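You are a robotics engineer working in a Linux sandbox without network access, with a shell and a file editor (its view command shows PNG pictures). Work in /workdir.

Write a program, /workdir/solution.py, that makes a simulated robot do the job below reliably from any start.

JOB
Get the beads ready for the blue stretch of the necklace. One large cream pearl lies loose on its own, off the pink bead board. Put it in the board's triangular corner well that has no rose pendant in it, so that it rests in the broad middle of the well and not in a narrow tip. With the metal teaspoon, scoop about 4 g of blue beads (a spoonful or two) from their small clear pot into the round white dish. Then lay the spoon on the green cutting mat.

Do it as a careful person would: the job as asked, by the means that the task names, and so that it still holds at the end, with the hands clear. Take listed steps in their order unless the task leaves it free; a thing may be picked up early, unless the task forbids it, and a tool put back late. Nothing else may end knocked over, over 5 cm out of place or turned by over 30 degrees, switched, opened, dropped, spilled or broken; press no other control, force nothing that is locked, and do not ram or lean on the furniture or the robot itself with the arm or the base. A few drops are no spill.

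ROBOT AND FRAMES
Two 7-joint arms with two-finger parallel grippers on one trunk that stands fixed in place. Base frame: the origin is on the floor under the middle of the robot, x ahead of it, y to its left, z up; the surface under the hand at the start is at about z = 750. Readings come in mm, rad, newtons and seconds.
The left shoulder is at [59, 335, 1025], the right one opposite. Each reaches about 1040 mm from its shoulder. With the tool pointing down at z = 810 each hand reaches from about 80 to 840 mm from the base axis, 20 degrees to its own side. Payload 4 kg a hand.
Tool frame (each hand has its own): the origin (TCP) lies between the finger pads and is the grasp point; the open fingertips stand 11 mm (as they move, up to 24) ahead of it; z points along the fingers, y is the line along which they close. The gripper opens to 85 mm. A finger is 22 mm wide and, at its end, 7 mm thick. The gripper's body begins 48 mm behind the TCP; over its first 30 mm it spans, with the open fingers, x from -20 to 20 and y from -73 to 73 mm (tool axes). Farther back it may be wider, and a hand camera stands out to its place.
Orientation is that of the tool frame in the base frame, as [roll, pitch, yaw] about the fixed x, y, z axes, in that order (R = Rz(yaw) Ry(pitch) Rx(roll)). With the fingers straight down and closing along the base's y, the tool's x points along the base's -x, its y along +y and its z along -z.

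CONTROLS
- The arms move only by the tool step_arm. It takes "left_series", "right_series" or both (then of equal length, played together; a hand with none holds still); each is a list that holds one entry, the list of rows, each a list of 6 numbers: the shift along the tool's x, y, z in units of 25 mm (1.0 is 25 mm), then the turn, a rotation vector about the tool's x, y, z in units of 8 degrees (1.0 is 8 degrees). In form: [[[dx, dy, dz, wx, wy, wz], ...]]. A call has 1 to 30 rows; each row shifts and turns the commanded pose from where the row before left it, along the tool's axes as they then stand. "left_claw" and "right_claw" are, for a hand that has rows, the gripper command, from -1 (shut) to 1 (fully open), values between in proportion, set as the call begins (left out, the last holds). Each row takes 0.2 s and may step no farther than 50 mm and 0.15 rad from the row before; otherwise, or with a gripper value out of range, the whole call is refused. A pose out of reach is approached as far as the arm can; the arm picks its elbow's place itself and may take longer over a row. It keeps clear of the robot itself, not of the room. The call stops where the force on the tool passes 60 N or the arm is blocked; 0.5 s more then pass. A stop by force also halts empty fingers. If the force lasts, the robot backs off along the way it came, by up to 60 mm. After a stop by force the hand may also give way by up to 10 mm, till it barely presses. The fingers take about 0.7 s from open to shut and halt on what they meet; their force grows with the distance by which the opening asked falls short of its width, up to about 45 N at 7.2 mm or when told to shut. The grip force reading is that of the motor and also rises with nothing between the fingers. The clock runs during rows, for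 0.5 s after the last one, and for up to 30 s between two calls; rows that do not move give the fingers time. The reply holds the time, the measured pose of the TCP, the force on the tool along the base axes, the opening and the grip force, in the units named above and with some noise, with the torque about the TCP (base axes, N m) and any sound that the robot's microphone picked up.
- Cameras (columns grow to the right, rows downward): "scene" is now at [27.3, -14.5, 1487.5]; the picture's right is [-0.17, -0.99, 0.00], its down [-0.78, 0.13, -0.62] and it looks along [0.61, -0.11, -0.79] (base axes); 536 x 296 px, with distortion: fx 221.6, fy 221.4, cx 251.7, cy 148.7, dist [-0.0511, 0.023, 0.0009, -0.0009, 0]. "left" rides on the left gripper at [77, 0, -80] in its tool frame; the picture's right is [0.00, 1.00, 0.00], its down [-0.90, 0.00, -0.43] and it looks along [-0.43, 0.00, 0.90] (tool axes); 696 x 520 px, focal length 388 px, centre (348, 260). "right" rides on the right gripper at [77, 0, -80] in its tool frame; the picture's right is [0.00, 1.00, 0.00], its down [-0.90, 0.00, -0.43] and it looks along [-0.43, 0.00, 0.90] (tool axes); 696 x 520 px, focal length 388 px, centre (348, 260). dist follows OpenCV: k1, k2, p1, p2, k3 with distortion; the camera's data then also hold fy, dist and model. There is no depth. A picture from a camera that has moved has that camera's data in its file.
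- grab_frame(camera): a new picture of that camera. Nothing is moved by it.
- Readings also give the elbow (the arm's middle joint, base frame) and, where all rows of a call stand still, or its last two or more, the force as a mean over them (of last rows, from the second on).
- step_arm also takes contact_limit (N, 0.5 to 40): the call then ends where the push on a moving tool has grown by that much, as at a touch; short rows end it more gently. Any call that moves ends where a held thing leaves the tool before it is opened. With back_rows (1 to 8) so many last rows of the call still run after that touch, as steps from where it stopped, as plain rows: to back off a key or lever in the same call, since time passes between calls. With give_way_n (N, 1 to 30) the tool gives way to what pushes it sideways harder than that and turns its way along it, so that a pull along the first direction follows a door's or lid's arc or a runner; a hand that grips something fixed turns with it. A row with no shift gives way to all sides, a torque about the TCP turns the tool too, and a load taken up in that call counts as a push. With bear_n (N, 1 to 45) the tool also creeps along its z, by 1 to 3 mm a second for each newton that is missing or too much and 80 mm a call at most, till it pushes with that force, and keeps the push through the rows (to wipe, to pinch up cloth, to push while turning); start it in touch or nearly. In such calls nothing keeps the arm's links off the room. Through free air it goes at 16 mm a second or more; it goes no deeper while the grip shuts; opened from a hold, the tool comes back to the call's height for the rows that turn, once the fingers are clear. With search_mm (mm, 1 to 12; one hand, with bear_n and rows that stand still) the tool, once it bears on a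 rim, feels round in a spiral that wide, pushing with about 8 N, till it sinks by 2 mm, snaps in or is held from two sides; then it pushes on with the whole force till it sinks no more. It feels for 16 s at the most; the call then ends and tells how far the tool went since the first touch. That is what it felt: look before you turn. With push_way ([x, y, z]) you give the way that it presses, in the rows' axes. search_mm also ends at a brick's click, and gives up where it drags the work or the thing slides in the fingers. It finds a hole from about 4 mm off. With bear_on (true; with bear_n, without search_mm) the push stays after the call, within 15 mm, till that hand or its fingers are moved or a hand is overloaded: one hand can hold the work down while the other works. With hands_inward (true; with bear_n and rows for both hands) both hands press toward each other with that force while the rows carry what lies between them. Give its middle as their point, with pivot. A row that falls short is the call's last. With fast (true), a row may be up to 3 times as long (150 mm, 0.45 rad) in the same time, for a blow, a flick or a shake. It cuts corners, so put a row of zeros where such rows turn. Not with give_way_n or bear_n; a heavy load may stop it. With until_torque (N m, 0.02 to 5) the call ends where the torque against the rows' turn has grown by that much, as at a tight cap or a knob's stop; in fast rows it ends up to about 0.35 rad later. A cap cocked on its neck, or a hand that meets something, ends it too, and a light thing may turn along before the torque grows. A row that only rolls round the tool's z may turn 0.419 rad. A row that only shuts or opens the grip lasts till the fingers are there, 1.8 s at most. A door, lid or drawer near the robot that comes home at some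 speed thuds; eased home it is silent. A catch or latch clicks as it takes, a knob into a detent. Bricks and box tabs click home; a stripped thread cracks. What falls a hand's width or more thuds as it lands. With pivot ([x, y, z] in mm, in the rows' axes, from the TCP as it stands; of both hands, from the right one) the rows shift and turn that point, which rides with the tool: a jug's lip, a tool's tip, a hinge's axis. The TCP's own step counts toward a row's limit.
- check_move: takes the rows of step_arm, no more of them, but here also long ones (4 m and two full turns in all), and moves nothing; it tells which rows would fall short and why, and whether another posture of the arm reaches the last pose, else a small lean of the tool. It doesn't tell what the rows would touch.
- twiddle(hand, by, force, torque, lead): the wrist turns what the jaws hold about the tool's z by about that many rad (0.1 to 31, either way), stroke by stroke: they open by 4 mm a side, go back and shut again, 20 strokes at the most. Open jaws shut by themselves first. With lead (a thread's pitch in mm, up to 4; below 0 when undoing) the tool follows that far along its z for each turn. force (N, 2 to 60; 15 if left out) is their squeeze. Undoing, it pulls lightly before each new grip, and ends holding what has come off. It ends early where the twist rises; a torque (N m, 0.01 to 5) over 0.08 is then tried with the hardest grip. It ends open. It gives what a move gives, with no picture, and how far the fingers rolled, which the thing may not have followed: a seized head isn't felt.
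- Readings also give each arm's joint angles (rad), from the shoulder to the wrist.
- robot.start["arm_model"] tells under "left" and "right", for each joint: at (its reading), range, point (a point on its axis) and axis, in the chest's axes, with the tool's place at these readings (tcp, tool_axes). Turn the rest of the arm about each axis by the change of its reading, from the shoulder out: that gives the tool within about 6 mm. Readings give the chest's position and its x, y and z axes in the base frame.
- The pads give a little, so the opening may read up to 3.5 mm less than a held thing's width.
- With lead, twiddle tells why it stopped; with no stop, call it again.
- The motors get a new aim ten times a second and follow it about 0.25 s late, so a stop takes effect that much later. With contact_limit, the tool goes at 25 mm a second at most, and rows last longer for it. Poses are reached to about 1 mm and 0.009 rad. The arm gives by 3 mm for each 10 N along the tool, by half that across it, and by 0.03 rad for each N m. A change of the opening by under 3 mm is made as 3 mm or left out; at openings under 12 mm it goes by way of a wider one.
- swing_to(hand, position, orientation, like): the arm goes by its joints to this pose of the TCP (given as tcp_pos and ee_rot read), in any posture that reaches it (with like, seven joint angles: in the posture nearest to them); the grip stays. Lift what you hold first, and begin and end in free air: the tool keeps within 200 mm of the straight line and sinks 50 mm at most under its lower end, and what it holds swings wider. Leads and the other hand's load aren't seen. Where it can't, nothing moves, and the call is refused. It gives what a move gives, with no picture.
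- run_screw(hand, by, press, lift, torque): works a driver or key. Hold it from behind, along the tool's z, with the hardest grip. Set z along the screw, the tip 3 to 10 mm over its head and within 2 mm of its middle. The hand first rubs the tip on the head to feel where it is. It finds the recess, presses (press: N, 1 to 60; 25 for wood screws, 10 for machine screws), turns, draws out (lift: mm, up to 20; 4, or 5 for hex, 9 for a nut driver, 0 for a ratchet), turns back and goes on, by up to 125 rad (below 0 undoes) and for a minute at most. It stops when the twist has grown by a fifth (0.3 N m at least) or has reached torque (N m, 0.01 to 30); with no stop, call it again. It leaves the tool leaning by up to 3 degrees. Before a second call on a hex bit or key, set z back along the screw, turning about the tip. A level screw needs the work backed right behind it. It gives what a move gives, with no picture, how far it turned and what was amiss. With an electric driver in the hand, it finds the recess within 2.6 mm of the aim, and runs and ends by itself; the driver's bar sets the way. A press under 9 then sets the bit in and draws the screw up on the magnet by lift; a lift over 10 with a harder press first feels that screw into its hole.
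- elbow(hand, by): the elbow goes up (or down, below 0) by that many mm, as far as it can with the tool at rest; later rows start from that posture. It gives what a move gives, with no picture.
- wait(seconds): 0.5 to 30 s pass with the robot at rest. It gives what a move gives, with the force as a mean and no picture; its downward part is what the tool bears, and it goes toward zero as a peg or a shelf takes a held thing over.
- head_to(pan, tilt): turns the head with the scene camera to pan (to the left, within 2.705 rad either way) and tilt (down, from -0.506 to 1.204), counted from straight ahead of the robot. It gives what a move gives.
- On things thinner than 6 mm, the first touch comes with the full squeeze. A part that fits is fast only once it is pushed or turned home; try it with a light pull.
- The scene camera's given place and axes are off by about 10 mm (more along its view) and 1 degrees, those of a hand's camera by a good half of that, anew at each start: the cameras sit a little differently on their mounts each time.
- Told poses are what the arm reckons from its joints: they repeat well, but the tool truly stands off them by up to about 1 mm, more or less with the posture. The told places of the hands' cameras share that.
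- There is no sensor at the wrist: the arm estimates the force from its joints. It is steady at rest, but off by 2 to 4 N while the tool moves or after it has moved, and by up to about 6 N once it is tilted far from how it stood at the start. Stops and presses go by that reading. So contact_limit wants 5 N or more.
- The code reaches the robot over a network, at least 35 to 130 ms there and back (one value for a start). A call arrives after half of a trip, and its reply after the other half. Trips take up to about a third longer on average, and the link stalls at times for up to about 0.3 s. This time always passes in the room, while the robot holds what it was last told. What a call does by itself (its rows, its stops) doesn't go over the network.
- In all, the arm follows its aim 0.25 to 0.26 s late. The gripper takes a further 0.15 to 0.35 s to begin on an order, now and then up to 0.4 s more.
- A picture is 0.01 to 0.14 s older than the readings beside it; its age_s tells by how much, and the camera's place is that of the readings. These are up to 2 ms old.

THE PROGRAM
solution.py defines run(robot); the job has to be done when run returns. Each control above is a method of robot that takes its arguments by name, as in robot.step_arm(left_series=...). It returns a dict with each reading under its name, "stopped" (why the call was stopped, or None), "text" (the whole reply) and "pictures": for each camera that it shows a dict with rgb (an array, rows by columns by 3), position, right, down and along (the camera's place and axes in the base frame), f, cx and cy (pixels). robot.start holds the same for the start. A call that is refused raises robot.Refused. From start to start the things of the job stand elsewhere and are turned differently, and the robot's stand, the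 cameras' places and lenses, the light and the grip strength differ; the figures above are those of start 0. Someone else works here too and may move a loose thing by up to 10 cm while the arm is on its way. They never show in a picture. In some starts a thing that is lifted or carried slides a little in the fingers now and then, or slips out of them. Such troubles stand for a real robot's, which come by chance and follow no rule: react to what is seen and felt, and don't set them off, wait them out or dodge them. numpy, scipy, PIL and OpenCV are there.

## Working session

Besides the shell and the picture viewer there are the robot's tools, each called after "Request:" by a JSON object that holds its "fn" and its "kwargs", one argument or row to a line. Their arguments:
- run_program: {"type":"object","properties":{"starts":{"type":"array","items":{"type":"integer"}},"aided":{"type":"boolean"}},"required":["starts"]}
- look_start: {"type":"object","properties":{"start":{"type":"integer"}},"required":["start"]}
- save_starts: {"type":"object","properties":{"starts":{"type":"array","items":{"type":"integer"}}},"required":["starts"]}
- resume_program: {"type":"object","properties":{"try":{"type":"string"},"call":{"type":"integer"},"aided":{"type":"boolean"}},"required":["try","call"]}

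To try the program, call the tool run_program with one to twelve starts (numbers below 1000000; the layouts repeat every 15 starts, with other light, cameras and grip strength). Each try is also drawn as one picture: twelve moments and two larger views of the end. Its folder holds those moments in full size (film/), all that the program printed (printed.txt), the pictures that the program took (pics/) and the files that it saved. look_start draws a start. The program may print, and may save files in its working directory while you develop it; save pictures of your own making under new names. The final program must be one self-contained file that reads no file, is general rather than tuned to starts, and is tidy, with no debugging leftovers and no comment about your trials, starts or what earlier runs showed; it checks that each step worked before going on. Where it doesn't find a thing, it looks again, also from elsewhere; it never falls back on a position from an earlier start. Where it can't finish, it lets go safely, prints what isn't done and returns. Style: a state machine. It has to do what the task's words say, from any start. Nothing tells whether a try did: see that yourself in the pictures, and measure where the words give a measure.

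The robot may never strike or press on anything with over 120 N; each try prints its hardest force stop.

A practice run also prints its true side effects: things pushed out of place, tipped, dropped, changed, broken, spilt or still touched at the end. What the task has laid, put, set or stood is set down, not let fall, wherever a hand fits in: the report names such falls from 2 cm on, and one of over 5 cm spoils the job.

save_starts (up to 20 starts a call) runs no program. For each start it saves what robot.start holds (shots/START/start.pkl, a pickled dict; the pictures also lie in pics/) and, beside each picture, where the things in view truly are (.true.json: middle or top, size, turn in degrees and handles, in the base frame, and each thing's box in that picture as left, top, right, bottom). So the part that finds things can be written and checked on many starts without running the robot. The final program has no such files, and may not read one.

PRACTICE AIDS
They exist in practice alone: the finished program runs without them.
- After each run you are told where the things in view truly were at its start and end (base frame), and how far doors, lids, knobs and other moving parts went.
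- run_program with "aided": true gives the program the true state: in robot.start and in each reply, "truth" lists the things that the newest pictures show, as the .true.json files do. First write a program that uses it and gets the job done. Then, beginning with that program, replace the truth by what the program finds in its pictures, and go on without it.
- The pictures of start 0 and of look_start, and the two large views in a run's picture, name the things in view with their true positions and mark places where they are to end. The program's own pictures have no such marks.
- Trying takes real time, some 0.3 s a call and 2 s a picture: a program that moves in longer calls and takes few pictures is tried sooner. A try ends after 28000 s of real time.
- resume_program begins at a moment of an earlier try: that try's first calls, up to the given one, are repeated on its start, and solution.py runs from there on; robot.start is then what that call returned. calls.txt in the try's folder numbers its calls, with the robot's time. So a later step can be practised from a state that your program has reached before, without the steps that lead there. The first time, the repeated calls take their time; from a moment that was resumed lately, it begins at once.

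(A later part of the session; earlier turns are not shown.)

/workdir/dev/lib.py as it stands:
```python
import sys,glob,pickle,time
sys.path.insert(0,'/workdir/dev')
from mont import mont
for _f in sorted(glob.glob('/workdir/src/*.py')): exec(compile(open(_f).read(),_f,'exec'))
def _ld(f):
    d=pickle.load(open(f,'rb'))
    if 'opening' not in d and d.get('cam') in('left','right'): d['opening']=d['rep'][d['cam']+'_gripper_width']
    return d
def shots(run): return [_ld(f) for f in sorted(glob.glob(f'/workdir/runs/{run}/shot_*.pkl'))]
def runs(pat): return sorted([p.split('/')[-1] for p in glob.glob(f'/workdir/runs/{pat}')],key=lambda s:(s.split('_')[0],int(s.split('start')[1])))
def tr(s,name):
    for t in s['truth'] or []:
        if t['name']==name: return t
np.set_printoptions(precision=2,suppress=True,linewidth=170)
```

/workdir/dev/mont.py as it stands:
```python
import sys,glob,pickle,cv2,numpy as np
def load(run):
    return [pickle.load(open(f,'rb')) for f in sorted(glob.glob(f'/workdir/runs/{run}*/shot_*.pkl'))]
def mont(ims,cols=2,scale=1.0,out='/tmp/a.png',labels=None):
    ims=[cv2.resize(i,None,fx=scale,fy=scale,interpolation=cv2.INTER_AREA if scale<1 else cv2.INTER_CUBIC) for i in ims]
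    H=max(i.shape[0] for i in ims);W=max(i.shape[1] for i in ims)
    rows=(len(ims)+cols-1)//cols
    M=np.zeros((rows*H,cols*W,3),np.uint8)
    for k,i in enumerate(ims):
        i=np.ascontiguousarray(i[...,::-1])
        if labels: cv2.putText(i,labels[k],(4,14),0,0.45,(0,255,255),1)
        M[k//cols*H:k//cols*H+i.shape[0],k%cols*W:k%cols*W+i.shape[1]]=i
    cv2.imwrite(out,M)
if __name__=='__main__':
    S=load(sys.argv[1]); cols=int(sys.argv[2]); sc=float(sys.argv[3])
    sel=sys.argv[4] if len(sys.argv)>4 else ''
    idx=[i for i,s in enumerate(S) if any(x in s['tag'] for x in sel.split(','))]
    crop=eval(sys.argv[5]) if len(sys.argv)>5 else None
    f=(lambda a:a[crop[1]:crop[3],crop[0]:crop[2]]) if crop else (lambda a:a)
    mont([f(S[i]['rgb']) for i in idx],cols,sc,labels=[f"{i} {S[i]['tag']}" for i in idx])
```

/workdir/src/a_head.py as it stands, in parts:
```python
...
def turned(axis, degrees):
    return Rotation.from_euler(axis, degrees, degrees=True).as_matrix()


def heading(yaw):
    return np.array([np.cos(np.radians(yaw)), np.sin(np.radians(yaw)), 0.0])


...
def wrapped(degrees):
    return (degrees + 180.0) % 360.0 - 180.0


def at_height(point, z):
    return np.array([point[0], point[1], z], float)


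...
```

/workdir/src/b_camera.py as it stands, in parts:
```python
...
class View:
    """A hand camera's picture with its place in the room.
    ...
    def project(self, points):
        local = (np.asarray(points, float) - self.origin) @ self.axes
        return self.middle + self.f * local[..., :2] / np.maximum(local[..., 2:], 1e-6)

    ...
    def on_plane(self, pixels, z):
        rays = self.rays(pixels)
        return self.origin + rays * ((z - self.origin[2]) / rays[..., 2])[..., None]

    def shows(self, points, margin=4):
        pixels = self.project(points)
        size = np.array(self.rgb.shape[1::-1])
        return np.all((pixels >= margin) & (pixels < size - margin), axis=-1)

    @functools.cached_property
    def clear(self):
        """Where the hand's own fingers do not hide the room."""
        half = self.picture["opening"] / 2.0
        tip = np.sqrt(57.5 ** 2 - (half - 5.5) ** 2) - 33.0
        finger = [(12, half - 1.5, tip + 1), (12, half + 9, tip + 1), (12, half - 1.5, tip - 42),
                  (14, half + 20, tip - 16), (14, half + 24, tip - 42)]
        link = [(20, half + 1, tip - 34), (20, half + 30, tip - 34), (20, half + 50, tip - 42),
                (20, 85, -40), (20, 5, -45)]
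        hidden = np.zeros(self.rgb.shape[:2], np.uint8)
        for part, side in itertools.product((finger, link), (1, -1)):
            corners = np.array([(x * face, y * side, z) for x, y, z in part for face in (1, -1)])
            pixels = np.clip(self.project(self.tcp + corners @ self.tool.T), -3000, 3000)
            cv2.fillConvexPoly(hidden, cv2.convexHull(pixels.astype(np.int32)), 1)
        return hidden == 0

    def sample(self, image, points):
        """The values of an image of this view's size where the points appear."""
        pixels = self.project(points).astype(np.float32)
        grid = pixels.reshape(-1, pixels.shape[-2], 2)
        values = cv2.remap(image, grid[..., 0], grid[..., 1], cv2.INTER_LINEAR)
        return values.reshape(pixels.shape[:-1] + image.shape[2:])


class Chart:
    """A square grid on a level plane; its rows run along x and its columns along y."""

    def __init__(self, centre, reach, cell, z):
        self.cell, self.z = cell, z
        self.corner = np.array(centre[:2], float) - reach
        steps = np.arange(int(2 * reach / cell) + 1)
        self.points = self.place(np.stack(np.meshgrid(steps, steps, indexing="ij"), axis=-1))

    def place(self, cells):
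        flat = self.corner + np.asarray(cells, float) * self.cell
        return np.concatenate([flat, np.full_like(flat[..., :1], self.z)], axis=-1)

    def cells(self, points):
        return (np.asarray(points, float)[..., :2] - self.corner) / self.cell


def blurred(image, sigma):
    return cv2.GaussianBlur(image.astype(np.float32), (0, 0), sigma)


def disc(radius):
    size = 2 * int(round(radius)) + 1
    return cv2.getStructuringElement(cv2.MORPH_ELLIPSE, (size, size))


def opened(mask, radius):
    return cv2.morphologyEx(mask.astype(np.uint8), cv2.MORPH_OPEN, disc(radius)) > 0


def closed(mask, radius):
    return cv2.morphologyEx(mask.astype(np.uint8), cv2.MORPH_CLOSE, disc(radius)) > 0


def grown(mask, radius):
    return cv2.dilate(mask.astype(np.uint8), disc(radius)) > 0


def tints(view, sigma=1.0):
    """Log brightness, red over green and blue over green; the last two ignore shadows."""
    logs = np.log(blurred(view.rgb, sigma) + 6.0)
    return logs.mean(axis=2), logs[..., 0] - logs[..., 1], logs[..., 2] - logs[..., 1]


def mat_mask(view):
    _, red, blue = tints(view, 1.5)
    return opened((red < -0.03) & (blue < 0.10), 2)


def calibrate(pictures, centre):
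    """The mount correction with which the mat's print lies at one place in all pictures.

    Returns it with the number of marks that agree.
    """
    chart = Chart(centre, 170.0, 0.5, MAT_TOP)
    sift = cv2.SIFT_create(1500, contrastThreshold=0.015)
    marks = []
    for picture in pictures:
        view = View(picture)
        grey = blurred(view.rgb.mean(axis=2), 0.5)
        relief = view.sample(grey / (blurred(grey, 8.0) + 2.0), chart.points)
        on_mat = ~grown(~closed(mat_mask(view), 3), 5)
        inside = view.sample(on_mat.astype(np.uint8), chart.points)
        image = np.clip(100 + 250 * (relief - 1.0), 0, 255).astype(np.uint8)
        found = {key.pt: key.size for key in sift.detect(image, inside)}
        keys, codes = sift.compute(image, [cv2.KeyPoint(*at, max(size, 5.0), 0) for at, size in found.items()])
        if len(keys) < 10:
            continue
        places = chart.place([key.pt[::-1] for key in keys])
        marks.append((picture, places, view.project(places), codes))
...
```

View /tmp/a.png

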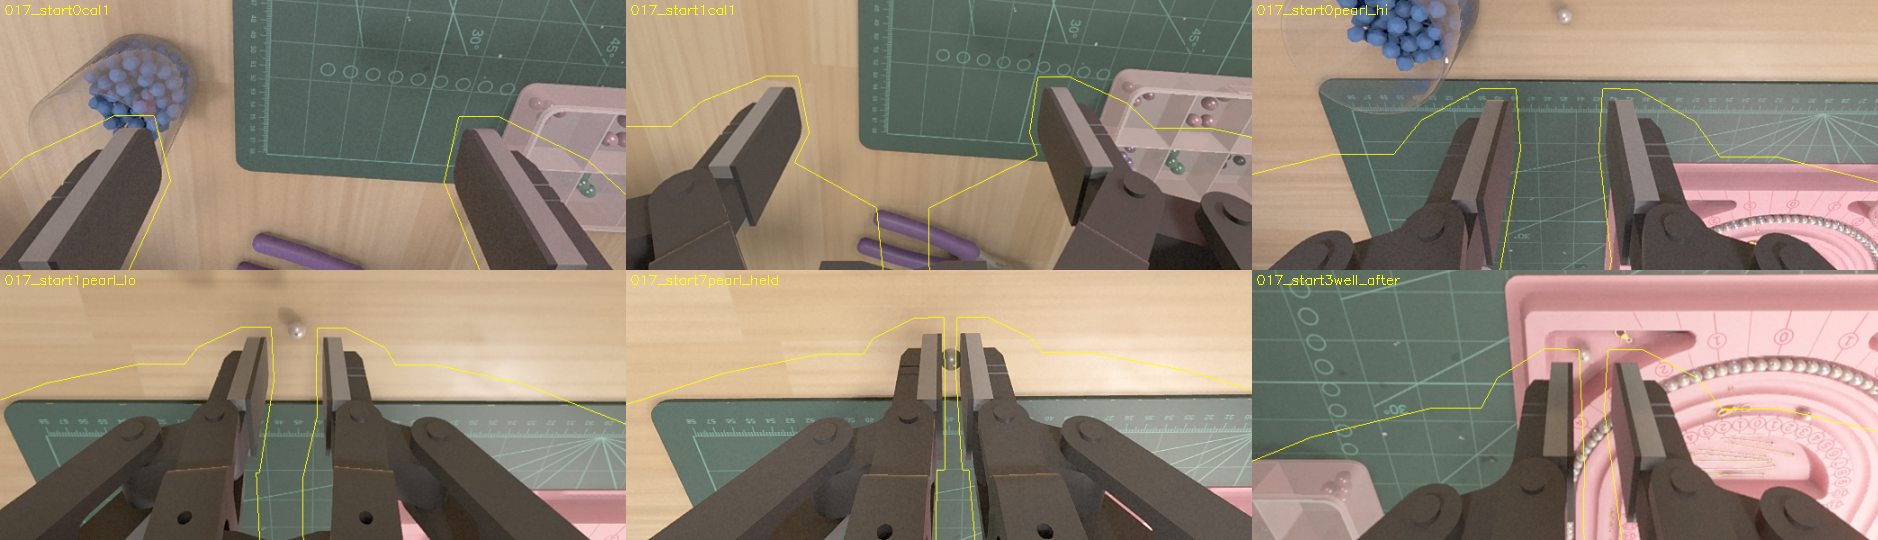

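View /tmp/b.png

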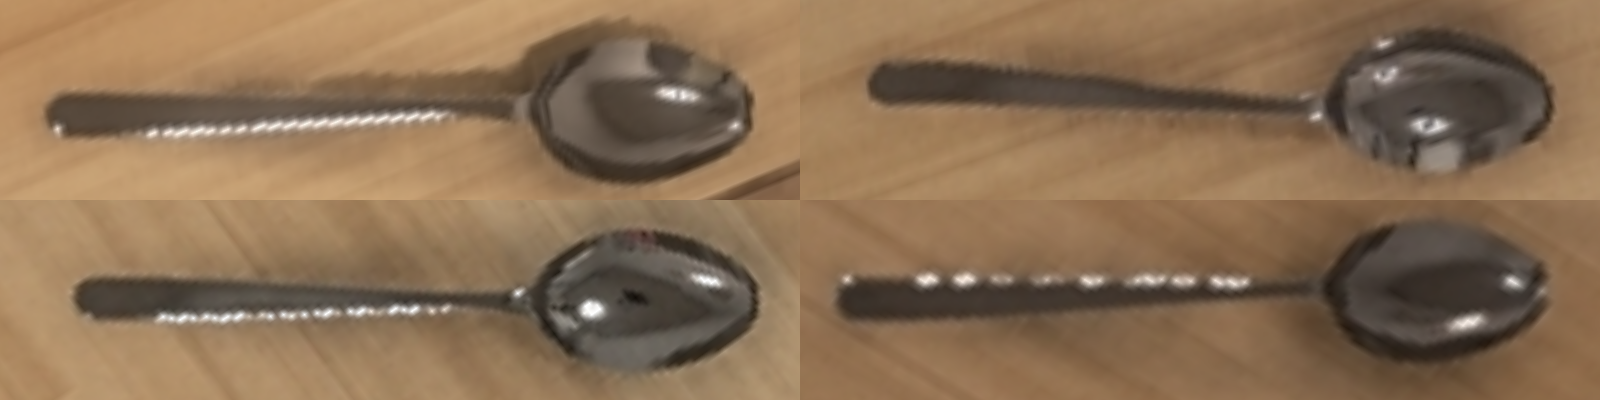

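```bash
cd /workdir && python3 - <<'E'
p='src/b_camera.py'; s=open(p).read()
s=s.replace('''        link = [(20, half + 1, tip - 34), (20, half + 30, tip - 34), (20, half + 50, tip - 42),
                (20, 85, -40), (20, 5, -45)]''','''        link = [(20, half + 1, tip - 36), (20, half + 20, tip - 36), (20, half + 42, tip - 44),
                (20, 80, tip - 75), (20, half / 2, tip - 75)]''')
s=s.replace('''    def shows(self, points, margin=4):
        pixels = self.project(points)
        size = np.array(self.rgb.shape[1::-1])
        return np.all((pixels >= margin) & (pixels < size - margin), axis=-1)

''','')
s=s.replace('''        return values.reshape(pixels.shape[:-1] + image.shape[2:])
''','''        return values.reshape(pixels.shape[:-1] + image.shape[2:])

    def shows(self, points):
        return self.sample(self.clear.astype(np.float32), points) > 0.99

    @functools.cached_property
    def tints(self):
        """Log brightness, red over green and blue over green; the last two ignore shadows."""
        logs = np.log(blurred(self.rgb, 0.9) + 6.0)
        return logs.mean(axis=2), logs[..., 0] - logs[..., 1], logs[..., 2] - logs[..., 1]

    @functools.cached_property
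    def colour(self):
        """How far each pixel is from the white and grey of the room's light."""
        return np.hypot(self.tints[1] - 0.07, self.tints[2] + 0.06)

    @functools.cached_property
    def green(self):
        _, red, blue = (blurred(tint, 1.2) for tint in self.tints)
        return opened((red < -0.01) & (blue < 0.10), 2) & self.clear

    @functools.cached_property
    def pink(self):
        _, red, blue = (blurred(tint, 1.2) for tint in self.tints)
        return opened((red + 1.3 * blue > 0.13) & (red > 0.12) & (red > blue + 0.08), 1) & self.clear

    @functools.cached_property
    def blue(self):
        return np.clip((self.tints[2] - self.tints[1]) / 0.5, 0.0, 1.0) * self.clear
''')
a=s.index('def tints(view'); b=s.index('def calibrate')
s=s[:a]+s[b:]
s=s.replace("closed(mat_mask(view), 3)","closed(view.green, 3)")
s=s.replace('''def calibrate(''','''def fit_outline(view, evidence, outline, guess, spread, searches):
    """Adjust the parameters of an outline so that evidence drops across it.

    outline(parameters) gives short segments that run anticlockwise round the thing, spread
    says how far each parameter may be off, and searches how far to look in each round (mm).
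    Returns the parameters and the share of the outline that lies on an edge.
    """
    guess, spread = np.array(guess, float), np.array(spread, float)
    parameters, share = guess, 0.0
    evidence, clear = evidence.astype(np.float32), view.clear.astype(np.float32)
    for search in searches:
        segments = outline(parameters)
        ends = view.project(segments)
        along = ends[:, 1] - ends[:, 0]
        outward = along[:, ::-1] * [-1.0, 1.0] / np.linalg.norm(along, axis=1, keepdims=True)
        scale = view.f / np.linalg.norm(segments.mean(axis=(0, 1)) - view.origin)
        offsets = np.arange(-search * scale - 2.5, search * scale + 2.6, 0.25)
        probes = (ends.mean(axis=1)[:, None] + offsets[:, None] * outward[:, None]).astype(np.float32)
        profiles = cv2.remap(evidence, probes[..., 0], probes[..., 1], cv2.INTER_LINEAR)
        seen = cv2.remap(clear, probes[..., 0], probes[..., 1], cv2.INTER_LINEAR).min(axis=1) > 0.99
        if seen.sum() < 12:
            return parameters, 0.0
        drops = -ndimage.gaussian_filter1d(profiles, 4.0, axis=1, order=1, mode="nearest")
        best = (drops * (1.0 - 0.3 * (offsets / offsets[-1]) ** 2)).argmax(axis=1)
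        strength = np.maximum(drops[np.arange(len(best)), best], 0.0) * seen
        weight = np.minimum(1.0, strength / (np.median(strength[seen]) + 1e-9))
        edge = probes[np.arange(len(best)), best]
        tolerance = max(0.7, 0.2 * search * scale)

        def misses(trial):
            return np.sum((view.project(outline(trial)).mean(axis=1) - edge) * outward, axis=1)

        parameters = optimize.least_squares(
            lambda trial: np.r_[weight * misses(trial) / tolerance, (trial - guess) / spread],
            parameters, loss="soft_l1", x_scale=spread).x
        share = float(np.mean((np.abs(misses(parameters)) < max(1.5, 0.8 * scale)) & (weight > 0.3)))
    return parameters, share


def segments_of(points):
    return np.stack([points[:-1], points[1:]], axis=1)


def circle(centre, radius, z, count=72):
    angles = np.linspace(0.0, 2.0 * np.pi, count + 1)
    return at_height(centre, z) + radius * np.column_stack([np.cos(angles), np.sin(angles), 0.0 * angles])


def calibrate(''')
open(p,'w').write(s)
E
cat > src/d_things.py <<'E'
# ---------------------------------------------------------------- finding the things

PEARL_RADIUS = 4.0
POT_RADIUS, POT_HEIGHT, POT_INNER_RADIUS = 30.5, 60.0, 27.5
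DISH_RADIUS, DISH_HEIGHT = 57.3, 31.0
BOARD_WIDTH, BOARD_TOP = 240.0, MAT_TOP + 13.0
WELL_INSET = (38.1, 35.7)
WELL_FLOOR = MAT_TOP + 2.0
SPOON_LENGTH, SPOON_RIM = 140.0, 8.5
# Distance behind the bowl's tip, half width, and height over the bowl's rim.
SPOON_SHAPE = np.array([(0, 0, 0), (0.6, 2.3, 0), (2, 4.3, 0), (5, 7.1, 0), (10, 10.3, 0), (16, 12.8, 0),
                        (20, 13.9, 0), (24, 14.4, 0), (28, 14.3, 0), (32, 13.3, 0), (37, 10.7, 0),
                        (41, 7.0, 0), (44, 2.8, 0), (48, 2.2, 3), (56, 2.1, 4.5), (70, 2.7, 4),
                        (98, 3.8, -1), (125, 4.3, -5), (136, 4.3, -6.5), (139, 2.8, -7), (140, 0, -7)])


def whole_view(view, cell, z):
    """A chart of about all that a view shows of the table."""
    height = view.origin[2] - z
    return Chart(view.on_plane(view.middle, z), min(1.1 * height, 480.0), cell, z)


def disc_mean(image, radius):
    kernel = disc(radius).astype(np.float32)
    return cv2.filter2D(image.astype(np.float32), -1, kernel / kernel.sum(), borderType=cv2.BORDER_CONSTANT)


def peak(score):
    return np.array(np.unravel_index(np.argmax(score), score.shape))


def ring_values(image, radius, count=12):
    """For each cell, the image's values at places evenly round it."""
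    return np.stack([np.roll(image, np.round(radius * heading(yaw)[:2]).astype(int), axis=(0, 1))
                     for yaw in np.arange(count) * 360.0 / count])


def find_mat(views):
    """The mat's front edge (x) and its right and left edges (y)."""
    points = []
    for view in views:
        chart = whole_view(view, 3.0, MAT_TOP)
        mask = opened(view.sample(closed(view.green, 4).astype(np.uint8), chart.points), 5)
        labels, count = ndimage.label(mask)
        points += [chart.points[labels == k] for k in range(1, count + 1) if np.sum(labels == k) > 900]
    if not points:
        return None
    points = np.concatenate(points)
    return np.percentile(points[:, 0], 0.5), *np.percentile(points[:, 1], [0.2, 99.8])


def find_board(views):
    """About the middle of the bead board's front edge."""
    points = []
    for view in views:
        chart = whole_view(view, 3.0, MAT_TOP + 5.0)
        mask = opened(closed(view.sample(view.pink.astype(np.uint8), chart.points), 3), 4)
        mask &= grown(view.sample(view.green.astype(np.uint8), chart.points), 40)
        labels, count = ndimage.label(mask)
        if count:
            points.append(chart.points[labels == 1 + np.argmax(np.bincount(labels[mask] - 1))])
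    if not points:
        return None
    points = np.concatenate(points)
    front = np.percentile(points[:, 0], 1.0)
    sides = np.percentile(points[points[:, 0] < front + 50.0, 1], [1.0, 99.0])
    return np.array([front, sides.mean(), 0.0])


def on_board(board, points):
    """Places given from the middle of the board's front edge, in the base frame."""
    return at_height(board, 0.0) + np.asarray(points, float) @ turned("z", board[2]).T


def fit_board(view, board, searches):
    """The middle of the board's front edge and its turn, or None."""
    half, z = BOARD_WIDTH / 2.0, MAT_TOP + 1.0
    edges = np.concatenate([segments_of(np.linspace(first, last, 21)) for first, last in (
        ((90, half, z), (8, half, z)), ((0, half - 8, z), (0, 0, z)),
        ((0, 0, z), (0, 8 - half, z)), ((8, -half, z), (90, -half, z)))])
    evidence = np.clip(view.tints[1], -0.1, 0.2) + 0.2 * view.tints[0]
    board, share = fit_outline(view, evidence, lambda trial: on_board(trial, edges), board,
                               (20.0, 20.0, 8.0), searches)
    return board if share > 0.3 else None


def well_middle(board, side):
    """The broad middle of the front corner well on that side (1 left, -1 right)."""
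    return on_board(board, (WELL_INSET[0], side * (BOARD_WIDTH / 2.0 - WELL_INSET[1]), WELL_FLOOR))


def well_clutter(view, board, side):
    """How much fine relief, such as a pendant's, is seen over a well's middle."""
    chart = Chart(well_middle(board, side), 12.0, 0.5, BOARD_TOP)
    relief = np.abs(view.tints[0] - cv2.medianBlur(view.tints[0], 5)) + np.abs(view.tints[1] - blurred(view.tints[1], 3.0))
    seen = view.shows(chart.points)
    return float(np.mean(view.sample(relief, chart.points)[seen])) if seen.mean() > 0.5 else None


def find_pearls(view, near=None, reach=0.0):
    """Lone, pale, pearl-sized spots as (score, middle), the most distinct first."""
    z = MAT_TOP + 2.5
    chart = whole_view(view, 1.0, z) if near is None else Chart(near, reach + 12.0, 0.5, z)
    seen = view.shows(chart.points)
    colour, bright = (view.sample(image, chart.points) for image in (view.colour, view.tints[0]))
    round_about = [ring_values(blurred(image, 1.0 / chart.cell), 8.0 / chart.cell) for image in (colour, bright)]
    contrast = round_about[0] - disc_mean(colour, 3.0 / chart.cell)
    contrast += 0.12 * np.clip(disc_mean(bright, 3.0 / chart.cell) - round_about[1], 0.0, 1.0)
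    score = np.partition(contrast, 1, axis=0)[1] * ~grown(~seen, 9.0 / chart.cell)
    score *= disc_mean(colour, 3.0 / chart.cell) < 0.22
    border = int(10.0 / chart.cell)
    score = np.pad(score[border:-border, border:-border], border)
    spots = []
    while len(spots) < 6 and score.max() > 0.045:
        cell = peak(score)
        close = np.linalg.norm(chart.points - chart.place(cell), axis=-1) < 6.0
        weight = np.maximum(0.0, contrast.mean(axis=0) - 0.5 * contrast.mean(axis=0)[tuple(cell)]) * close
        middle = np.average(chart.points[close], axis=0, weights=weight[close] + 1e-9)
        z = ground_at(view, middle, 10.0) + PEARL_RADIUS
        spots.append((float(score.max()), view.on_plane(view.project(middle), z)))
        score[grown(close, 6.0 / chart.cell)] = 0.0
    return spots


def ground_at(view, point, radius):
    """The height of what a thing lies on, judged by the colours round it."""
    ring = circle(point, radius, point[2], 24)
    if view.sample(view.pink.astype(np.float32), ring).mean() > 0.5:
        return WELL_FLOOR
    return MAT_TOP if view.sample(view.green.astype(np.float32), ring).mean() > 0.5 else TABLE


def find_dish(view):
    """The middle of the round white dish, or None."""
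    chart = whole_view(view, 3.0, TABLE + DISH_HEIGHT)
    seen = view.shows(chart.points)
    bright = view.tints[0] > np.median(view.tints[0][view.clear]) - 0.35
    white = view.sample((((view.colour < 0.11) & bright) | (view.blue > 0.3)).astype(np.float32), chart.points) * seen
    plain = white * (view.sample(view.blue, chart.points) < 0.3)
    inner, outer = (DISH_RADIUS - 5.0) / chart.cell, (DISH_RADIUS + 16.0) / chart.cell
    score = disc_mean(white, inner) - ring_values(blurred(white, 1.5), outer).mean(axis=0)
    score *= disc_mean(plain, inner) > 0.4
    if score.max() < 0.5:
        return None
    middle, share = fit_outline(view, -np.minimum(view.colour, 0.25),
                                lambda trial: segments_of(circle(trial, DISH_RADIUS, chart.z)),
                                chart.place(peak(score))[:2], (20.0, 20.0), (12.0, 5.0, 3.0))
    return at_height(middle, TABLE) if share > 0.3 else None


def find_pot(view):
    """The middle of the pot, by its heap of blue beads, or None."""
    chart = whole_view(view, 2.0, TABLE + 16.0)
    seen = view.shows(chart.points)
    blue = view.sample(np.minimum(1.0, 2.0 * view.blue), chart.points)
    inner = (POT_INNER_RADIUS - 4.0) / chart.cell
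    around = np.maximum(blurred(blue, 1.5), 0.5 * ~seen)
    score = disc_mean(blue, inner) - ring_values(around, 50.0 / chart.cell).mean(axis=0)
    grain = view.sample(np.abs(view.tints[0] - blurred(view.tints[0], 3.0)), chart.points)
    score *= disc_mean(grain, 0.6 * inner) > 0.035
    if score.max() < 0.7:
        return None
    close = (np.linalg.norm(chart.points - chart.place(peak(score)), axis=-1) < 48.0) & (blue > 0.5)
    return at_height(chart.points[close].mean(axis=0), TABLE)


def spoon_outline(length=SPOON_LENGTH):
    """The spoon's edge, anticlockwise, in its own frame: from the bowl's tip, x forward, z up."""
    lengths = np.r_[0.0, np.cumsum(np.linalg.norm(np.diff(SPOON_SHAPE, axis=0), axis=1))]
    side = np.column_stack([np.interp(np.arange(0.0, lengths[-1], 2.0), lengths, column)
                            for column in SPOON_SHAPE.T]) * [-1.0, 1.0, 1.0]
    side = side[side[:, 0] >= -length]
    return np.concatenate([side[:0:-1] * [1.0, -1.0, 1.0], side])


def metal(view):
    """High where a pixel looks like bare steel rather than wood, mat or shadow."""
    bright = view.tints[0]
    ground = cv2.resize(cv2.medianBlur((cv2.resize(bright, None, fx=0.25, fy=0.25) * 40).astype(np.uint8), 41),
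                        bright.shape[::-1]) / 40.0
    return (np.clip(1.0 - view.colour / 0.25, 0.0, 1.0) + np.clip(np.abs(ground - bright) - 0.15, 0.0, 0.6)).astype(np.float32)


def fit_spoon(view, tip, yaw, searches):
    """The tip and the heading of a lying spoon, refined from a guess, or None."""
    outline = segments_of(spoon_outline())
    fitted, share = fit_outline(
        view, metal(view), lambda trial: at_height(trial, tip[2]) + outline @ turned("z", trial[2]).T,
        (tip[0], tip[1], yaw), (8.0, 8.0, 8.0), searches)
    return (at_height(fitted, tip[2]), float(fitted[2])) if share > 0.4 else None


def find_spoon(view):
    """The tip and the heading of the lying spoon, or None."""
    chart = whole_view(view, 2.0, TABLE + SPOON_RIM + 1.5)
    seen = view.shows(chart.points)
    image = view.sample(blurred(metal(view), 0.4 * chart.cell * view.f / (view.origin[2] - TABLE)), chart.points)
    image[~seen] = np.median(image[seen])
    steps = np.arange(-45, 46) * chart.cell
    grid = np.stack(np.meshgrid(steps, steps, indexing="ij"), axis=-1)
    best = (0.0, None, None)
    for yaw in np.arange(0.0, 360.0, 4.0):
        behind, aside = SPOON_LENGTH / 2.0 - grid @ heading(yaw)[:2], grid @ heading(yaw + 90.0)[:2]
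        beyond = np.abs(aside) - np.interp(behind, SPOON_SHAPE[:, 0], SPOON_SHAPE[:, 1])
        scores = []
        for first, last in ((-12.0, 42.0), (50.0, 135.0)):
            part = (behind > first) & (behind < last)
            inside, outside = part & (beyond < 0.0), part & (beyond > 3.0) & (beyond < 11.0)
            for flank in (outside & (aside > 0), outside & (aside < 0)):
                kernel = inside / inside.sum() - flank / flank.sum()
                scores.append(cv2.filter2D(image, -1, kernel.astype(np.float32)))
        score = np.min(scores, axis=0) + 0.1 * np.sum(scores, axis=0)
        if score.max() > best[0]:
            best = (score.max(), chart.place(peak(score)), yaw)
    score, middle, yaw = best
    if score < 0.3:
        return None
    middle = view.on_plane(view.project(middle), ground_at(view, middle, 20.0) + SPOON_RIM)
    return fit_spoon(view, middle + SPOON_LENGTH / 2.0 * heading(yaw), yaw, (6.0, 3.0, 1.5))


E
cat > /tmp/c.py <<'E'
exec(open('/workdir/dev/lib.py').read())
M=pickle.load(open('/workdir/dev/mounts.pkl','rb'))
for r in runs('017*'):
    S=shots(r); T=lambda n:np.array((lambda t:t.get('centre',t.get('top')))([tr(s,n) for s in S if tr(s,n)][0]))
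    V=[View(s,M[r,s['cam']]) for s in S]; mat=T('cutting mat'); t0=time.time()
    print(r,'mat',np.array(find_mat(V[:2]))-[mat[0]-225,mat[1]-310,mat[1]+310],'board',find_board(V[:2])[:2]-mat[:2])
    b=fit_board(V[13],find_board(V[:2]),(20,8,3,2)); b2=fit_board(V[12],b,(5,2,2))
    print('   well',well_middle(b,-1)-T('bead board corner well'),well_middle(b2,-1)-T('bead board corner well'),b2[2].round(1),'clutter',[round(well_clutter(V[13],b,k),3) for k in (-1,1)])
    for v in V[:2]:
        d,p,s=find_dish(v),find_pot(v),find_spoon(v); sp=tr(S[0],'teaspoon')
        print('   dish',None if d is None else (d-T('sorting dish'))[:2],'pot',None if p is None else (p-T('pot of blue beads'))[:2],'spoon',None if s is None else np.r_[(s[0]-70*heading(s[1])-sp['centre'])[:2],wrapped(s[1]-sp['yaw'])],'pearl',[(round(a,2),round(gap(m,T('8 mm cream pearl bead')),1)) for a,m in find_pearls(v)][:4])
    print('   near',[[(round(a,2),(m-(lambda t:t['centre'])(tr(S[k],'8 mm cream pearl bead'))).round(1).tolist()) for a,m in find_pearls(V[k],tr(S[k],'8 mm cream pearl bead')['centre'],20)] for k in (14,15)],round(time.time()-t0,1))
E
python3 /tmp/c.py
```

```text
017_start0 mat [ 1.35  3.7  -7.39] board [-164.65   -8.11]
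   well [-0.48 -0.66  0.  ] [-0.88 -0.7   0.  ] 0.4 clutter [0.011, 0.049]
   dish [-0.16 -1.25] pot None spoon [ 1.21 -1.25 -0.25] pearl [(0.2, 3.7), (0.16, 559.6), (0.14, 383.0), (0.12, 515.0)]
   dish [-1.29 -2.36] pot [11.81 -3.84] spoon None pearl [(0.16, 0.8), (0.12, 330.3), (0.12, 126.7), (0.11, 403.3)]
   near [[(0.22, [0.1, -0.2, 0.0])], [(0.18, [0.9, -0.0, 0.0])]] 12.3
017_start1 mat [ 1.55  2.58 -6.97] board [-162.86   -8.15]
   well [-0.36  0.18  0.  ] [-0.55 -0.65  0.  ] 0.4 clutter [0.01, 0.053]
   dish [-1.97 -0.83] pot [ 5.3 -4.1] spoon [ 0.15 -0.92 -1.61] pearl [(0.2, 0.9), (0.15, 611.2), (0.11, 646.7), (0.1, 303.6)]
   dish [-1.15 -1.  ] pot [ 3.77 11.15] spoon [ 379.57 -651.77 -121.01] pearl [(0.17, 1.6), (0.1, 332.1), (0.08, 338.1), (0.07, 407.4)]
   near [[(0.25, [0.6, 0.2, 0.0])], [(0.2, [1.1, 0.2, 0.0])]] 14.0
017_start2 mat [ 3.36  3.2  -6.33] board [-163.99   -8.31]
   well [-1.04 -0.18  0.  ] [-1.34 -0.41  0.  ] 0.2 clutter [0.008, 0.047]
   dish [-0.53 -0.65] pot [ 6.93 -6.48] spoon [1.39 0.08 0.45] pearl [(0.22, 2.8), (0.09, 619.9), (0.09, 655.0), (0.08, 549.7)]
   dish [ 1.29 -1.71] pot [5.99 9.38] spoon None pearl [(0.18, 1.1), (0.09, 329.2), (0.08, 451.2), (0.08, 479.5)]
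   near [[(0.24, [0.2, 0.4, 0.0])], [(0.18, [0.7, 0.5, 0.0])]] 14.3
017_start3 mat [ 0.51  8.22 -3.77] board [-164.81  -10.22]
   well [-1.53 -0.7  -0.  ] [-0.94 -0.99  0.  ] 0.2 clutter [0.01, 0.043]
   dish [-0.72  0.13] pot None spoon [-2.36 -1.02 -0.38] pearl [(0.14, 719.7), (0.13, 665.9), (0.1, 619.5), (0.09, 721.5)]
   dish [-2.29 -0.59] pot [0.55 0.75] spoon [ 417.78 -337.88  107.26] pearl [(0.17, 1.2), (0.12, 178.2), (0.11, 164.4), (0.1, 199.7)]
   near [[(0.24, [-0.1, 0.4, 0.0])], [(0.18, [0.7, 0.2, 0.0])]] 13.6
017_start4 mat [ 2.26  2.54 -7.6 ] board [-164.73   -9.01]
   well [-1.01  0.37  0.  ] [-0.48  0.17  0.  ] 0.2 clutter [0.009, 0.048]
   dish [-0.98 -0.58] pot [ 2.73 -9.92] spoon [-0.22 -2.    0.87] pearl [(0.22, 3.9), (0.22, 76.8), (0.12, 542.9), (0.11, 532.1)]
   dish [-0.07 -0.61] pot [7.67 2.  ] spoon None pearl [(0.16, 1.2), (0.11, 202.2), (0.11, 330.2), (0.08, 324.6)]
   near [[(0.23, [0.5, 0.8, 0.0])], [(0.19, [1.1, 1.1, 0.0])]] 13.6
017_start5 mat [ 1.59  3.63 -4.37] board [-162.49   -8.56]
   well [-0.51 -0.67 -0.  ] [-0.35 -1.13 -0.  ] 0.2 clutter [0.012, 0.044]
   dish [-2.49 -0.68] pot None spoon [-1.01 -1.19 -0.1 ] pearl [(0.24, 3.6), (0.09, 513.1), (0.09, 496.9), (0.09, 379.7)]
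   dish [-0.11 -1.47] pot [ 2.25 -1.14] spoon None pearl [(0.18, 1.4), (0.12, 203.1), (0.12, 331.2), (0.07, 408.3)]
   near [[(0.25, [0.8, -0.3, 0.0])], [(0.2, [1.4, -0.2, 0.0])]] 13.1
017_start6 mat [ 2.31  4.19 -3.2 ] board [-163.28   -5.99]
   well [-0.87 -0.19 -0.  ] [-0.63 -0.59  0.  ] 0.4 clutter [0.011, 0.054]
   dish [-0.65  0.13] pot None spoon [-0.03  0.84  1.64] pearl [(0.2, 0.9), (0.09, 382.7), (0.08, 632.7), (0.08, 112.8)]
   dish None pot [1.72 0.68] spoon [-166.04 -600.73    4.85] pearl [(0.19, 0.8), (0.14, 330.4), (0.12, 341.6), (0.1, 197.3)]
   near [[(0.23, [0.3, 0.3, 0.0])], [(0.19, [0.7, 0.5, 0.0])]] 13.6
017_start7 mat [ 2.99  3.6  -2.87] board [-163.07   -6.72]
   well [-0.64  0.01  0.  ] [-0.74 -0.12  0.  ] 0.4 clutter [0.011, 0.054]
   dish [ 0.87 -0.88] pot [ 9.47 -8.81] spoon [-0.75 -0.83  1.18] pearl [(0.21, 4.7), (0.14, 159.6), (0.09, 603.1), (0.08, 369.1)]
   dish [-0.53 -0.51] pot [7.62 6.57] spoon None pearl [(0.2, 1.6), (0.09, 278.0), (0.08, 304.7), (0.08, 203.4)]
   near [[(0.25, [0.3, 0.7, 0.0])], [(0.21, [1.0, 1.0, 0.0])]] 12.7
```

```bash
cd /workdir && cat > /tmp/c.py <<'E'
exec(open('/workdir/dev/lib.py').read())
M=pickle.load(open('/workdir/dev/mounts.pkl','rb'))
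ims=[]
for r,k in [('017_start0',0),('017_start1',1),('017_start3',0),('017_start3',1),('017_start4',0),('017_start6',1)]:
    s=shots(r)[k]; v=View(s,M[r,s['cam']]); im=v.rgb.copy()
    for a,m in find_pearls(v):
        if a>0.09:
            p=v.project(m).astype(int); cv2.circle(im,tuple(p),12,(255,255,0),1); cv2.putText(im,'%.2f'%a,tuple(p+[10,-10]),0,0.45,(255,255,0),1)
    sp=find_spoon(v)
    if sp: cv2.polylines(im,[v.project(sp[0]+spoon_outline()@turned('z',sp[1]).T).astype(np.int32)],True,(0,255,255),1)
    ims.append(im)
mont(ims,3,0.9)
E
python3 /tmp/c.py
```

```text
(no output)
```

View /tmp/a.png

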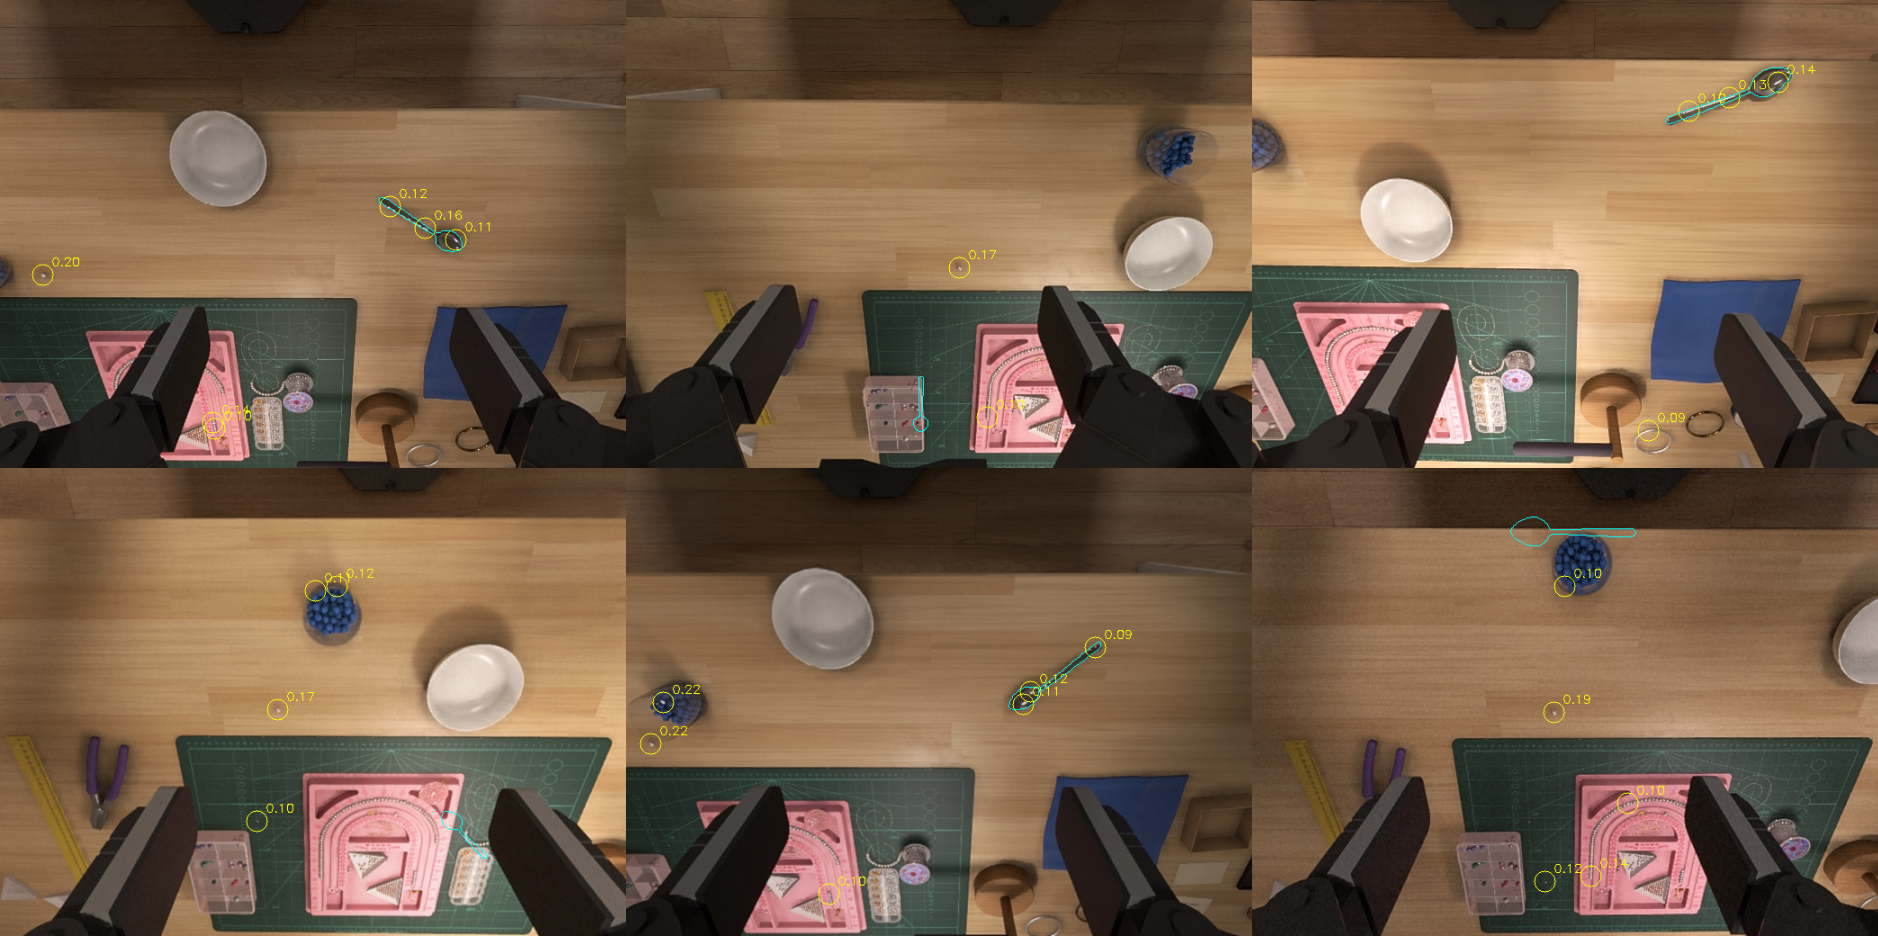

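```bash
cd /workdir && python3 - <<'E'
p='src/d_things.py'; s=open(p).read()
a=s.index('def find_pearls'); b=s.index('def ground_at')
s=s[:a]+'''def find_pearls(view, near=None, reach=0.0):
    """Lone, pale, pearl-sized spots as (score, middle), the most distinct first."""
    z = MAT_TOP + 2.5
    chart = whole_view(view, 1.0, z) if near is None else Chart(near, reach + 12.0, 0.5, z)
    seen = view.shows(chart.points)
    colour = view.sample(np.minimum(view.colour, 0.35) * (view.blue < 0.3), chart.points)
    bright = view.sample(view.tints[0], chart.points)
    inner, outer = 3.0 / chart.cell, 8.0 / chart.cell
    contrast = ring_values(blurred(colour, 1.0 / chart.cell), outer, 20) - disc_mean(colour, inner)
    contrast += 0.12 * np.clip(disc_mean(bright, inner) - ring_values(blurred(bright, 1.0 / chart.cell), outer, 20), 0, 1)
    score = contrast.min(axis=0) * ~grown(~np.pad(seen[1:-1, 1:-1], 1), 9.0 / chart.cell)
    score *= (disc_mean(colour, inner) < 0.22) & (disc_mean(view.sample(view.blue, chart.points), inner) < 0.1)
    strength = contrast.mean(axis=0)
    spots = []
    while len(spots) < 6 and score.max() > 0.06:
        cell = peak(score)
        close = np.linalg.norm(chart.points - chart.place(cell), axis=-1) < 6.0
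        weights = np.maximum(1e-9, strength[close] - 0.5 * strength[tuple(cell)])
        middle = np.average(chart.points[close], axis=0, weights=weights)
        z = ground_at(view, middle, 10.0) + PEARL_RADIUS
        spots.append((float(score.max()), view.on_plane(view.project(middle), z)))
        score[grown(close, 6.0 / chart.cell)] = 0.0
    return spots


'''+s[b:]
a=s.index('def find_spoon')
s=s[:a]+'''def find_spoon(view):
    """The tip and the heading of the lying spoon, or None."""
    chart = whole_view(view, 2.5, TABLE + SPOON_RIM + 1.5)
    seen = view.shows(chart.points)
    cell_pixels = chart.cell * view.f / (view.origin[2] - TABLE)
    image = view.sample(blurred(metal(view), 0.3 * cell_pixels), chart.points)
    image[~seen] = np.median(image[seen])
    steps = np.arange(-34, 35) * chart.cell
    grid = np.stack(np.meshgrid(steps, steps, indexing="ij"), axis=-1)
    best = (0.0, None, None)
    for yaw in np.arange(0.0, 180.0, 4.0):
        behind, aside = SPOON_LENGTH / 2.0 - grid @ heading(yaw)[:2], grid @ heading(yaw + 90.0)[:2]
        beyond = np.abs(aside) - np.interp(behind, SPOON_SHAPE[:, 0], SPOON_SHAPE[:, 1])
        kernels = []
        for first, last in ((0.0, 44.0), (55.0, 138.0)):
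            part = (behind > first) & (behind < last)
            inside, outside = part & (beyond < 0.0), part & (beyond > 3.0) & (beyond < 11.0)
            kernels += [(inside / inside.sum() - flank / flank.sum()).astype(np.float32)
                        for flank in (outside & (aside > 0), outside & (aside < 0))]
        for turn, way in ((0.0, 1), (180.0, -1)):
            score = np.min([cv2.filter2D(image, -1, kernel[::way, ::way]) for kernel in kernels], axis=0)
            if score.max() > best[0]:
                best = (score.max(), chart.place(peak(score)), yaw + turn)
    score, middle, yaw = best
    print('      score', round(float(score), 2))
    if score < 0.3:
        return None
    middle = view.on_plane(view.project(middle), ground_at(view, middle, 20.0) + SPOON_RIM)
    return fit_spoon(view, middle + SPOON_LENGTH / 2.0 * heading(yaw), yaw, (6.0, 3.0, 1.5))


'''
s=s.replace("chart = whole_view(view, 2.0, TABLE + 16.0)","chart = whole_view(view, 2.0, TABLE + 24.0)")
open(p,'w').write(s)
E
cat > /tmp/c.py <<'E'
exec(open('/workdir/dev/lib.py').read())
M=pickle.load(open('/workdir/dev/mounts.pkl','rb'))
for r in runs('017*'):
    S=shots(r); T=lambda n:np.array((lambda t:t.get('centre',t.get('top')))([tr(s,n) for s in S if tr(s,n)][0]))
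    V=[View(s,M[r,s['cam']]) for s in S]; mat=T('cutting mat'); t0=time.time()
    for v in V[:2]:
        p,s=find_pot(v),find_spoon(v); sp=tr(S[0],'teaspoon')
        print('   pot',None if p is None else (p-T('pot of blue beads'))[:2],'spoon',None if s is None else np.r_[(s[0]-70*heading(s[1])-sp['centre'])[:2],wrapped(s[1]-sp['yaw'])],'pearl',[(round(a,2),round(gap(m,T('8 mm cream pearl bead')))) for a,m in find_pearls(v)][:3])
    print('   near',[[(round(a,2),(m-(lambda t:t['centre'])(tr(S[k],'8 mm cream pearl bead'))).round(1).tolist()) for a,m in find_pearls(V[k],tr(S[k],'8 mm cream pearl bead')['centre'],20)] for k in (14,15,20)],round(time.time()-t0,1))
E
python3 /tmp/c.py | tr '\n' '~' | sed 's/~   pot/ pot/g' | tr '~' '\n'
```

```text
      score 0.71 pot None spoon [ 1.2  -1.26 -0.24] pearl [(0.19, 4), (0.09, 602), (0.08, 549)]
      score 0.35 pot [ 6.75 -2.01] spoon None pearl [(0.15, 1), (0.11, 127)]
   near [[(0.22, [0.1, -0.2, 0.0])], [(0.17, [0.9, -0.0, 0.0])], []] 7.5
      score 0.55 pot [ 3.34 -2.2 ] spoon [ 0.16 -0.94 -1.61] pearl [(0.2, 1), (0.1, 611), (0.08, 659)]
      score 0.29 pot [1.85 5.93] spoon None pearl [(0.15, 2), (0.07, 407)]
   near [[(0.24, [0.6, 0.2, 0.0])], [(0.19, [1.1, 0.3, 0.0])], []] 7.4
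      score 0.5 pot [ 4.25 -4.04] spoon [1.39 0.07 0.44] pearl [(0.22, 3)]
      score 0.28 pot [3.06 3.79] spoon None pearl [(0.16, 1), (0.07, 450), (0.06, 203)]
   near [[(0.22, [0.3, 0.4, 0.0])], [(0.17, [0.7, 0.5, 0.0])], []] 7.5
      score 0.65 pot None spoon [-2.38 -1.01 -0.37] pearl [(0.08, 720)]
      score 0.25 pot [-1.22  0.3 ] spoon None pearl [(0.16, 1), (0.09, 200)]
   near [[(0.22, [-0.1, 0.4, 0.0])], [(0.17, [0.7, 0.3, 0.0])], []] 7.4
      score 0.57 pot [-1.17 -3.13] spoon [-0.23 -1.98  0.9 ] pearl [(0.22, 4), (0.12, 543), (0.1, 532)]
      score 0.34 pot [4.08 0.95] spoon None pearl [(0.15, 1)]
   near [[(0.22, [0.5, 0.8, 0.0])], [(0.18, [1.1, 1.1, 0.0])], []] 7.3
      score 0.86 pot None spoon [-1.01 -1.19 -0.1 ] pearl [(0.23, 4)]
      score 0.3 pot [ 1.03 -1.49] spoon None pearl [(0.18, 1), (0.1, 203)]
   near [[(0.24, [0.8, -0.3, 0.0])], [(0.19, [1.4, -0.2, 0.0])], []] 7.4
      score 0.64 pot None spoon [-0.04  0.83  1.66] pearl [(0.19, 1)]
      score 0.31 pot [1.24 0.3 ] spoon [-165.97 -597.79    4.98] pearl [(0.18, 1), (0.11, 342), (0.07, 197)]
   near [[(0.22, [0.3, 0.3, 0.0])], [(0.18, [0.7, 0.5, 0.0])], []] 7.1
      score 0.66 pot [ 5.49 -4.86] spoon [-0.75 -0.84  1.19] pearl [(0.21, 5), (0.11, 160), (0.06, 135)]
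      score 0.33 pot [3.86 2.97] spoon [ 165.45 -587.78  -17.89] pearl [(0.18, 2), (0.07, 203)]
   near [[(0.24, [0.3, 0.7, 0.0])], [(0.2, [1.0, 1.0, 0.0])], []] 7.4
```

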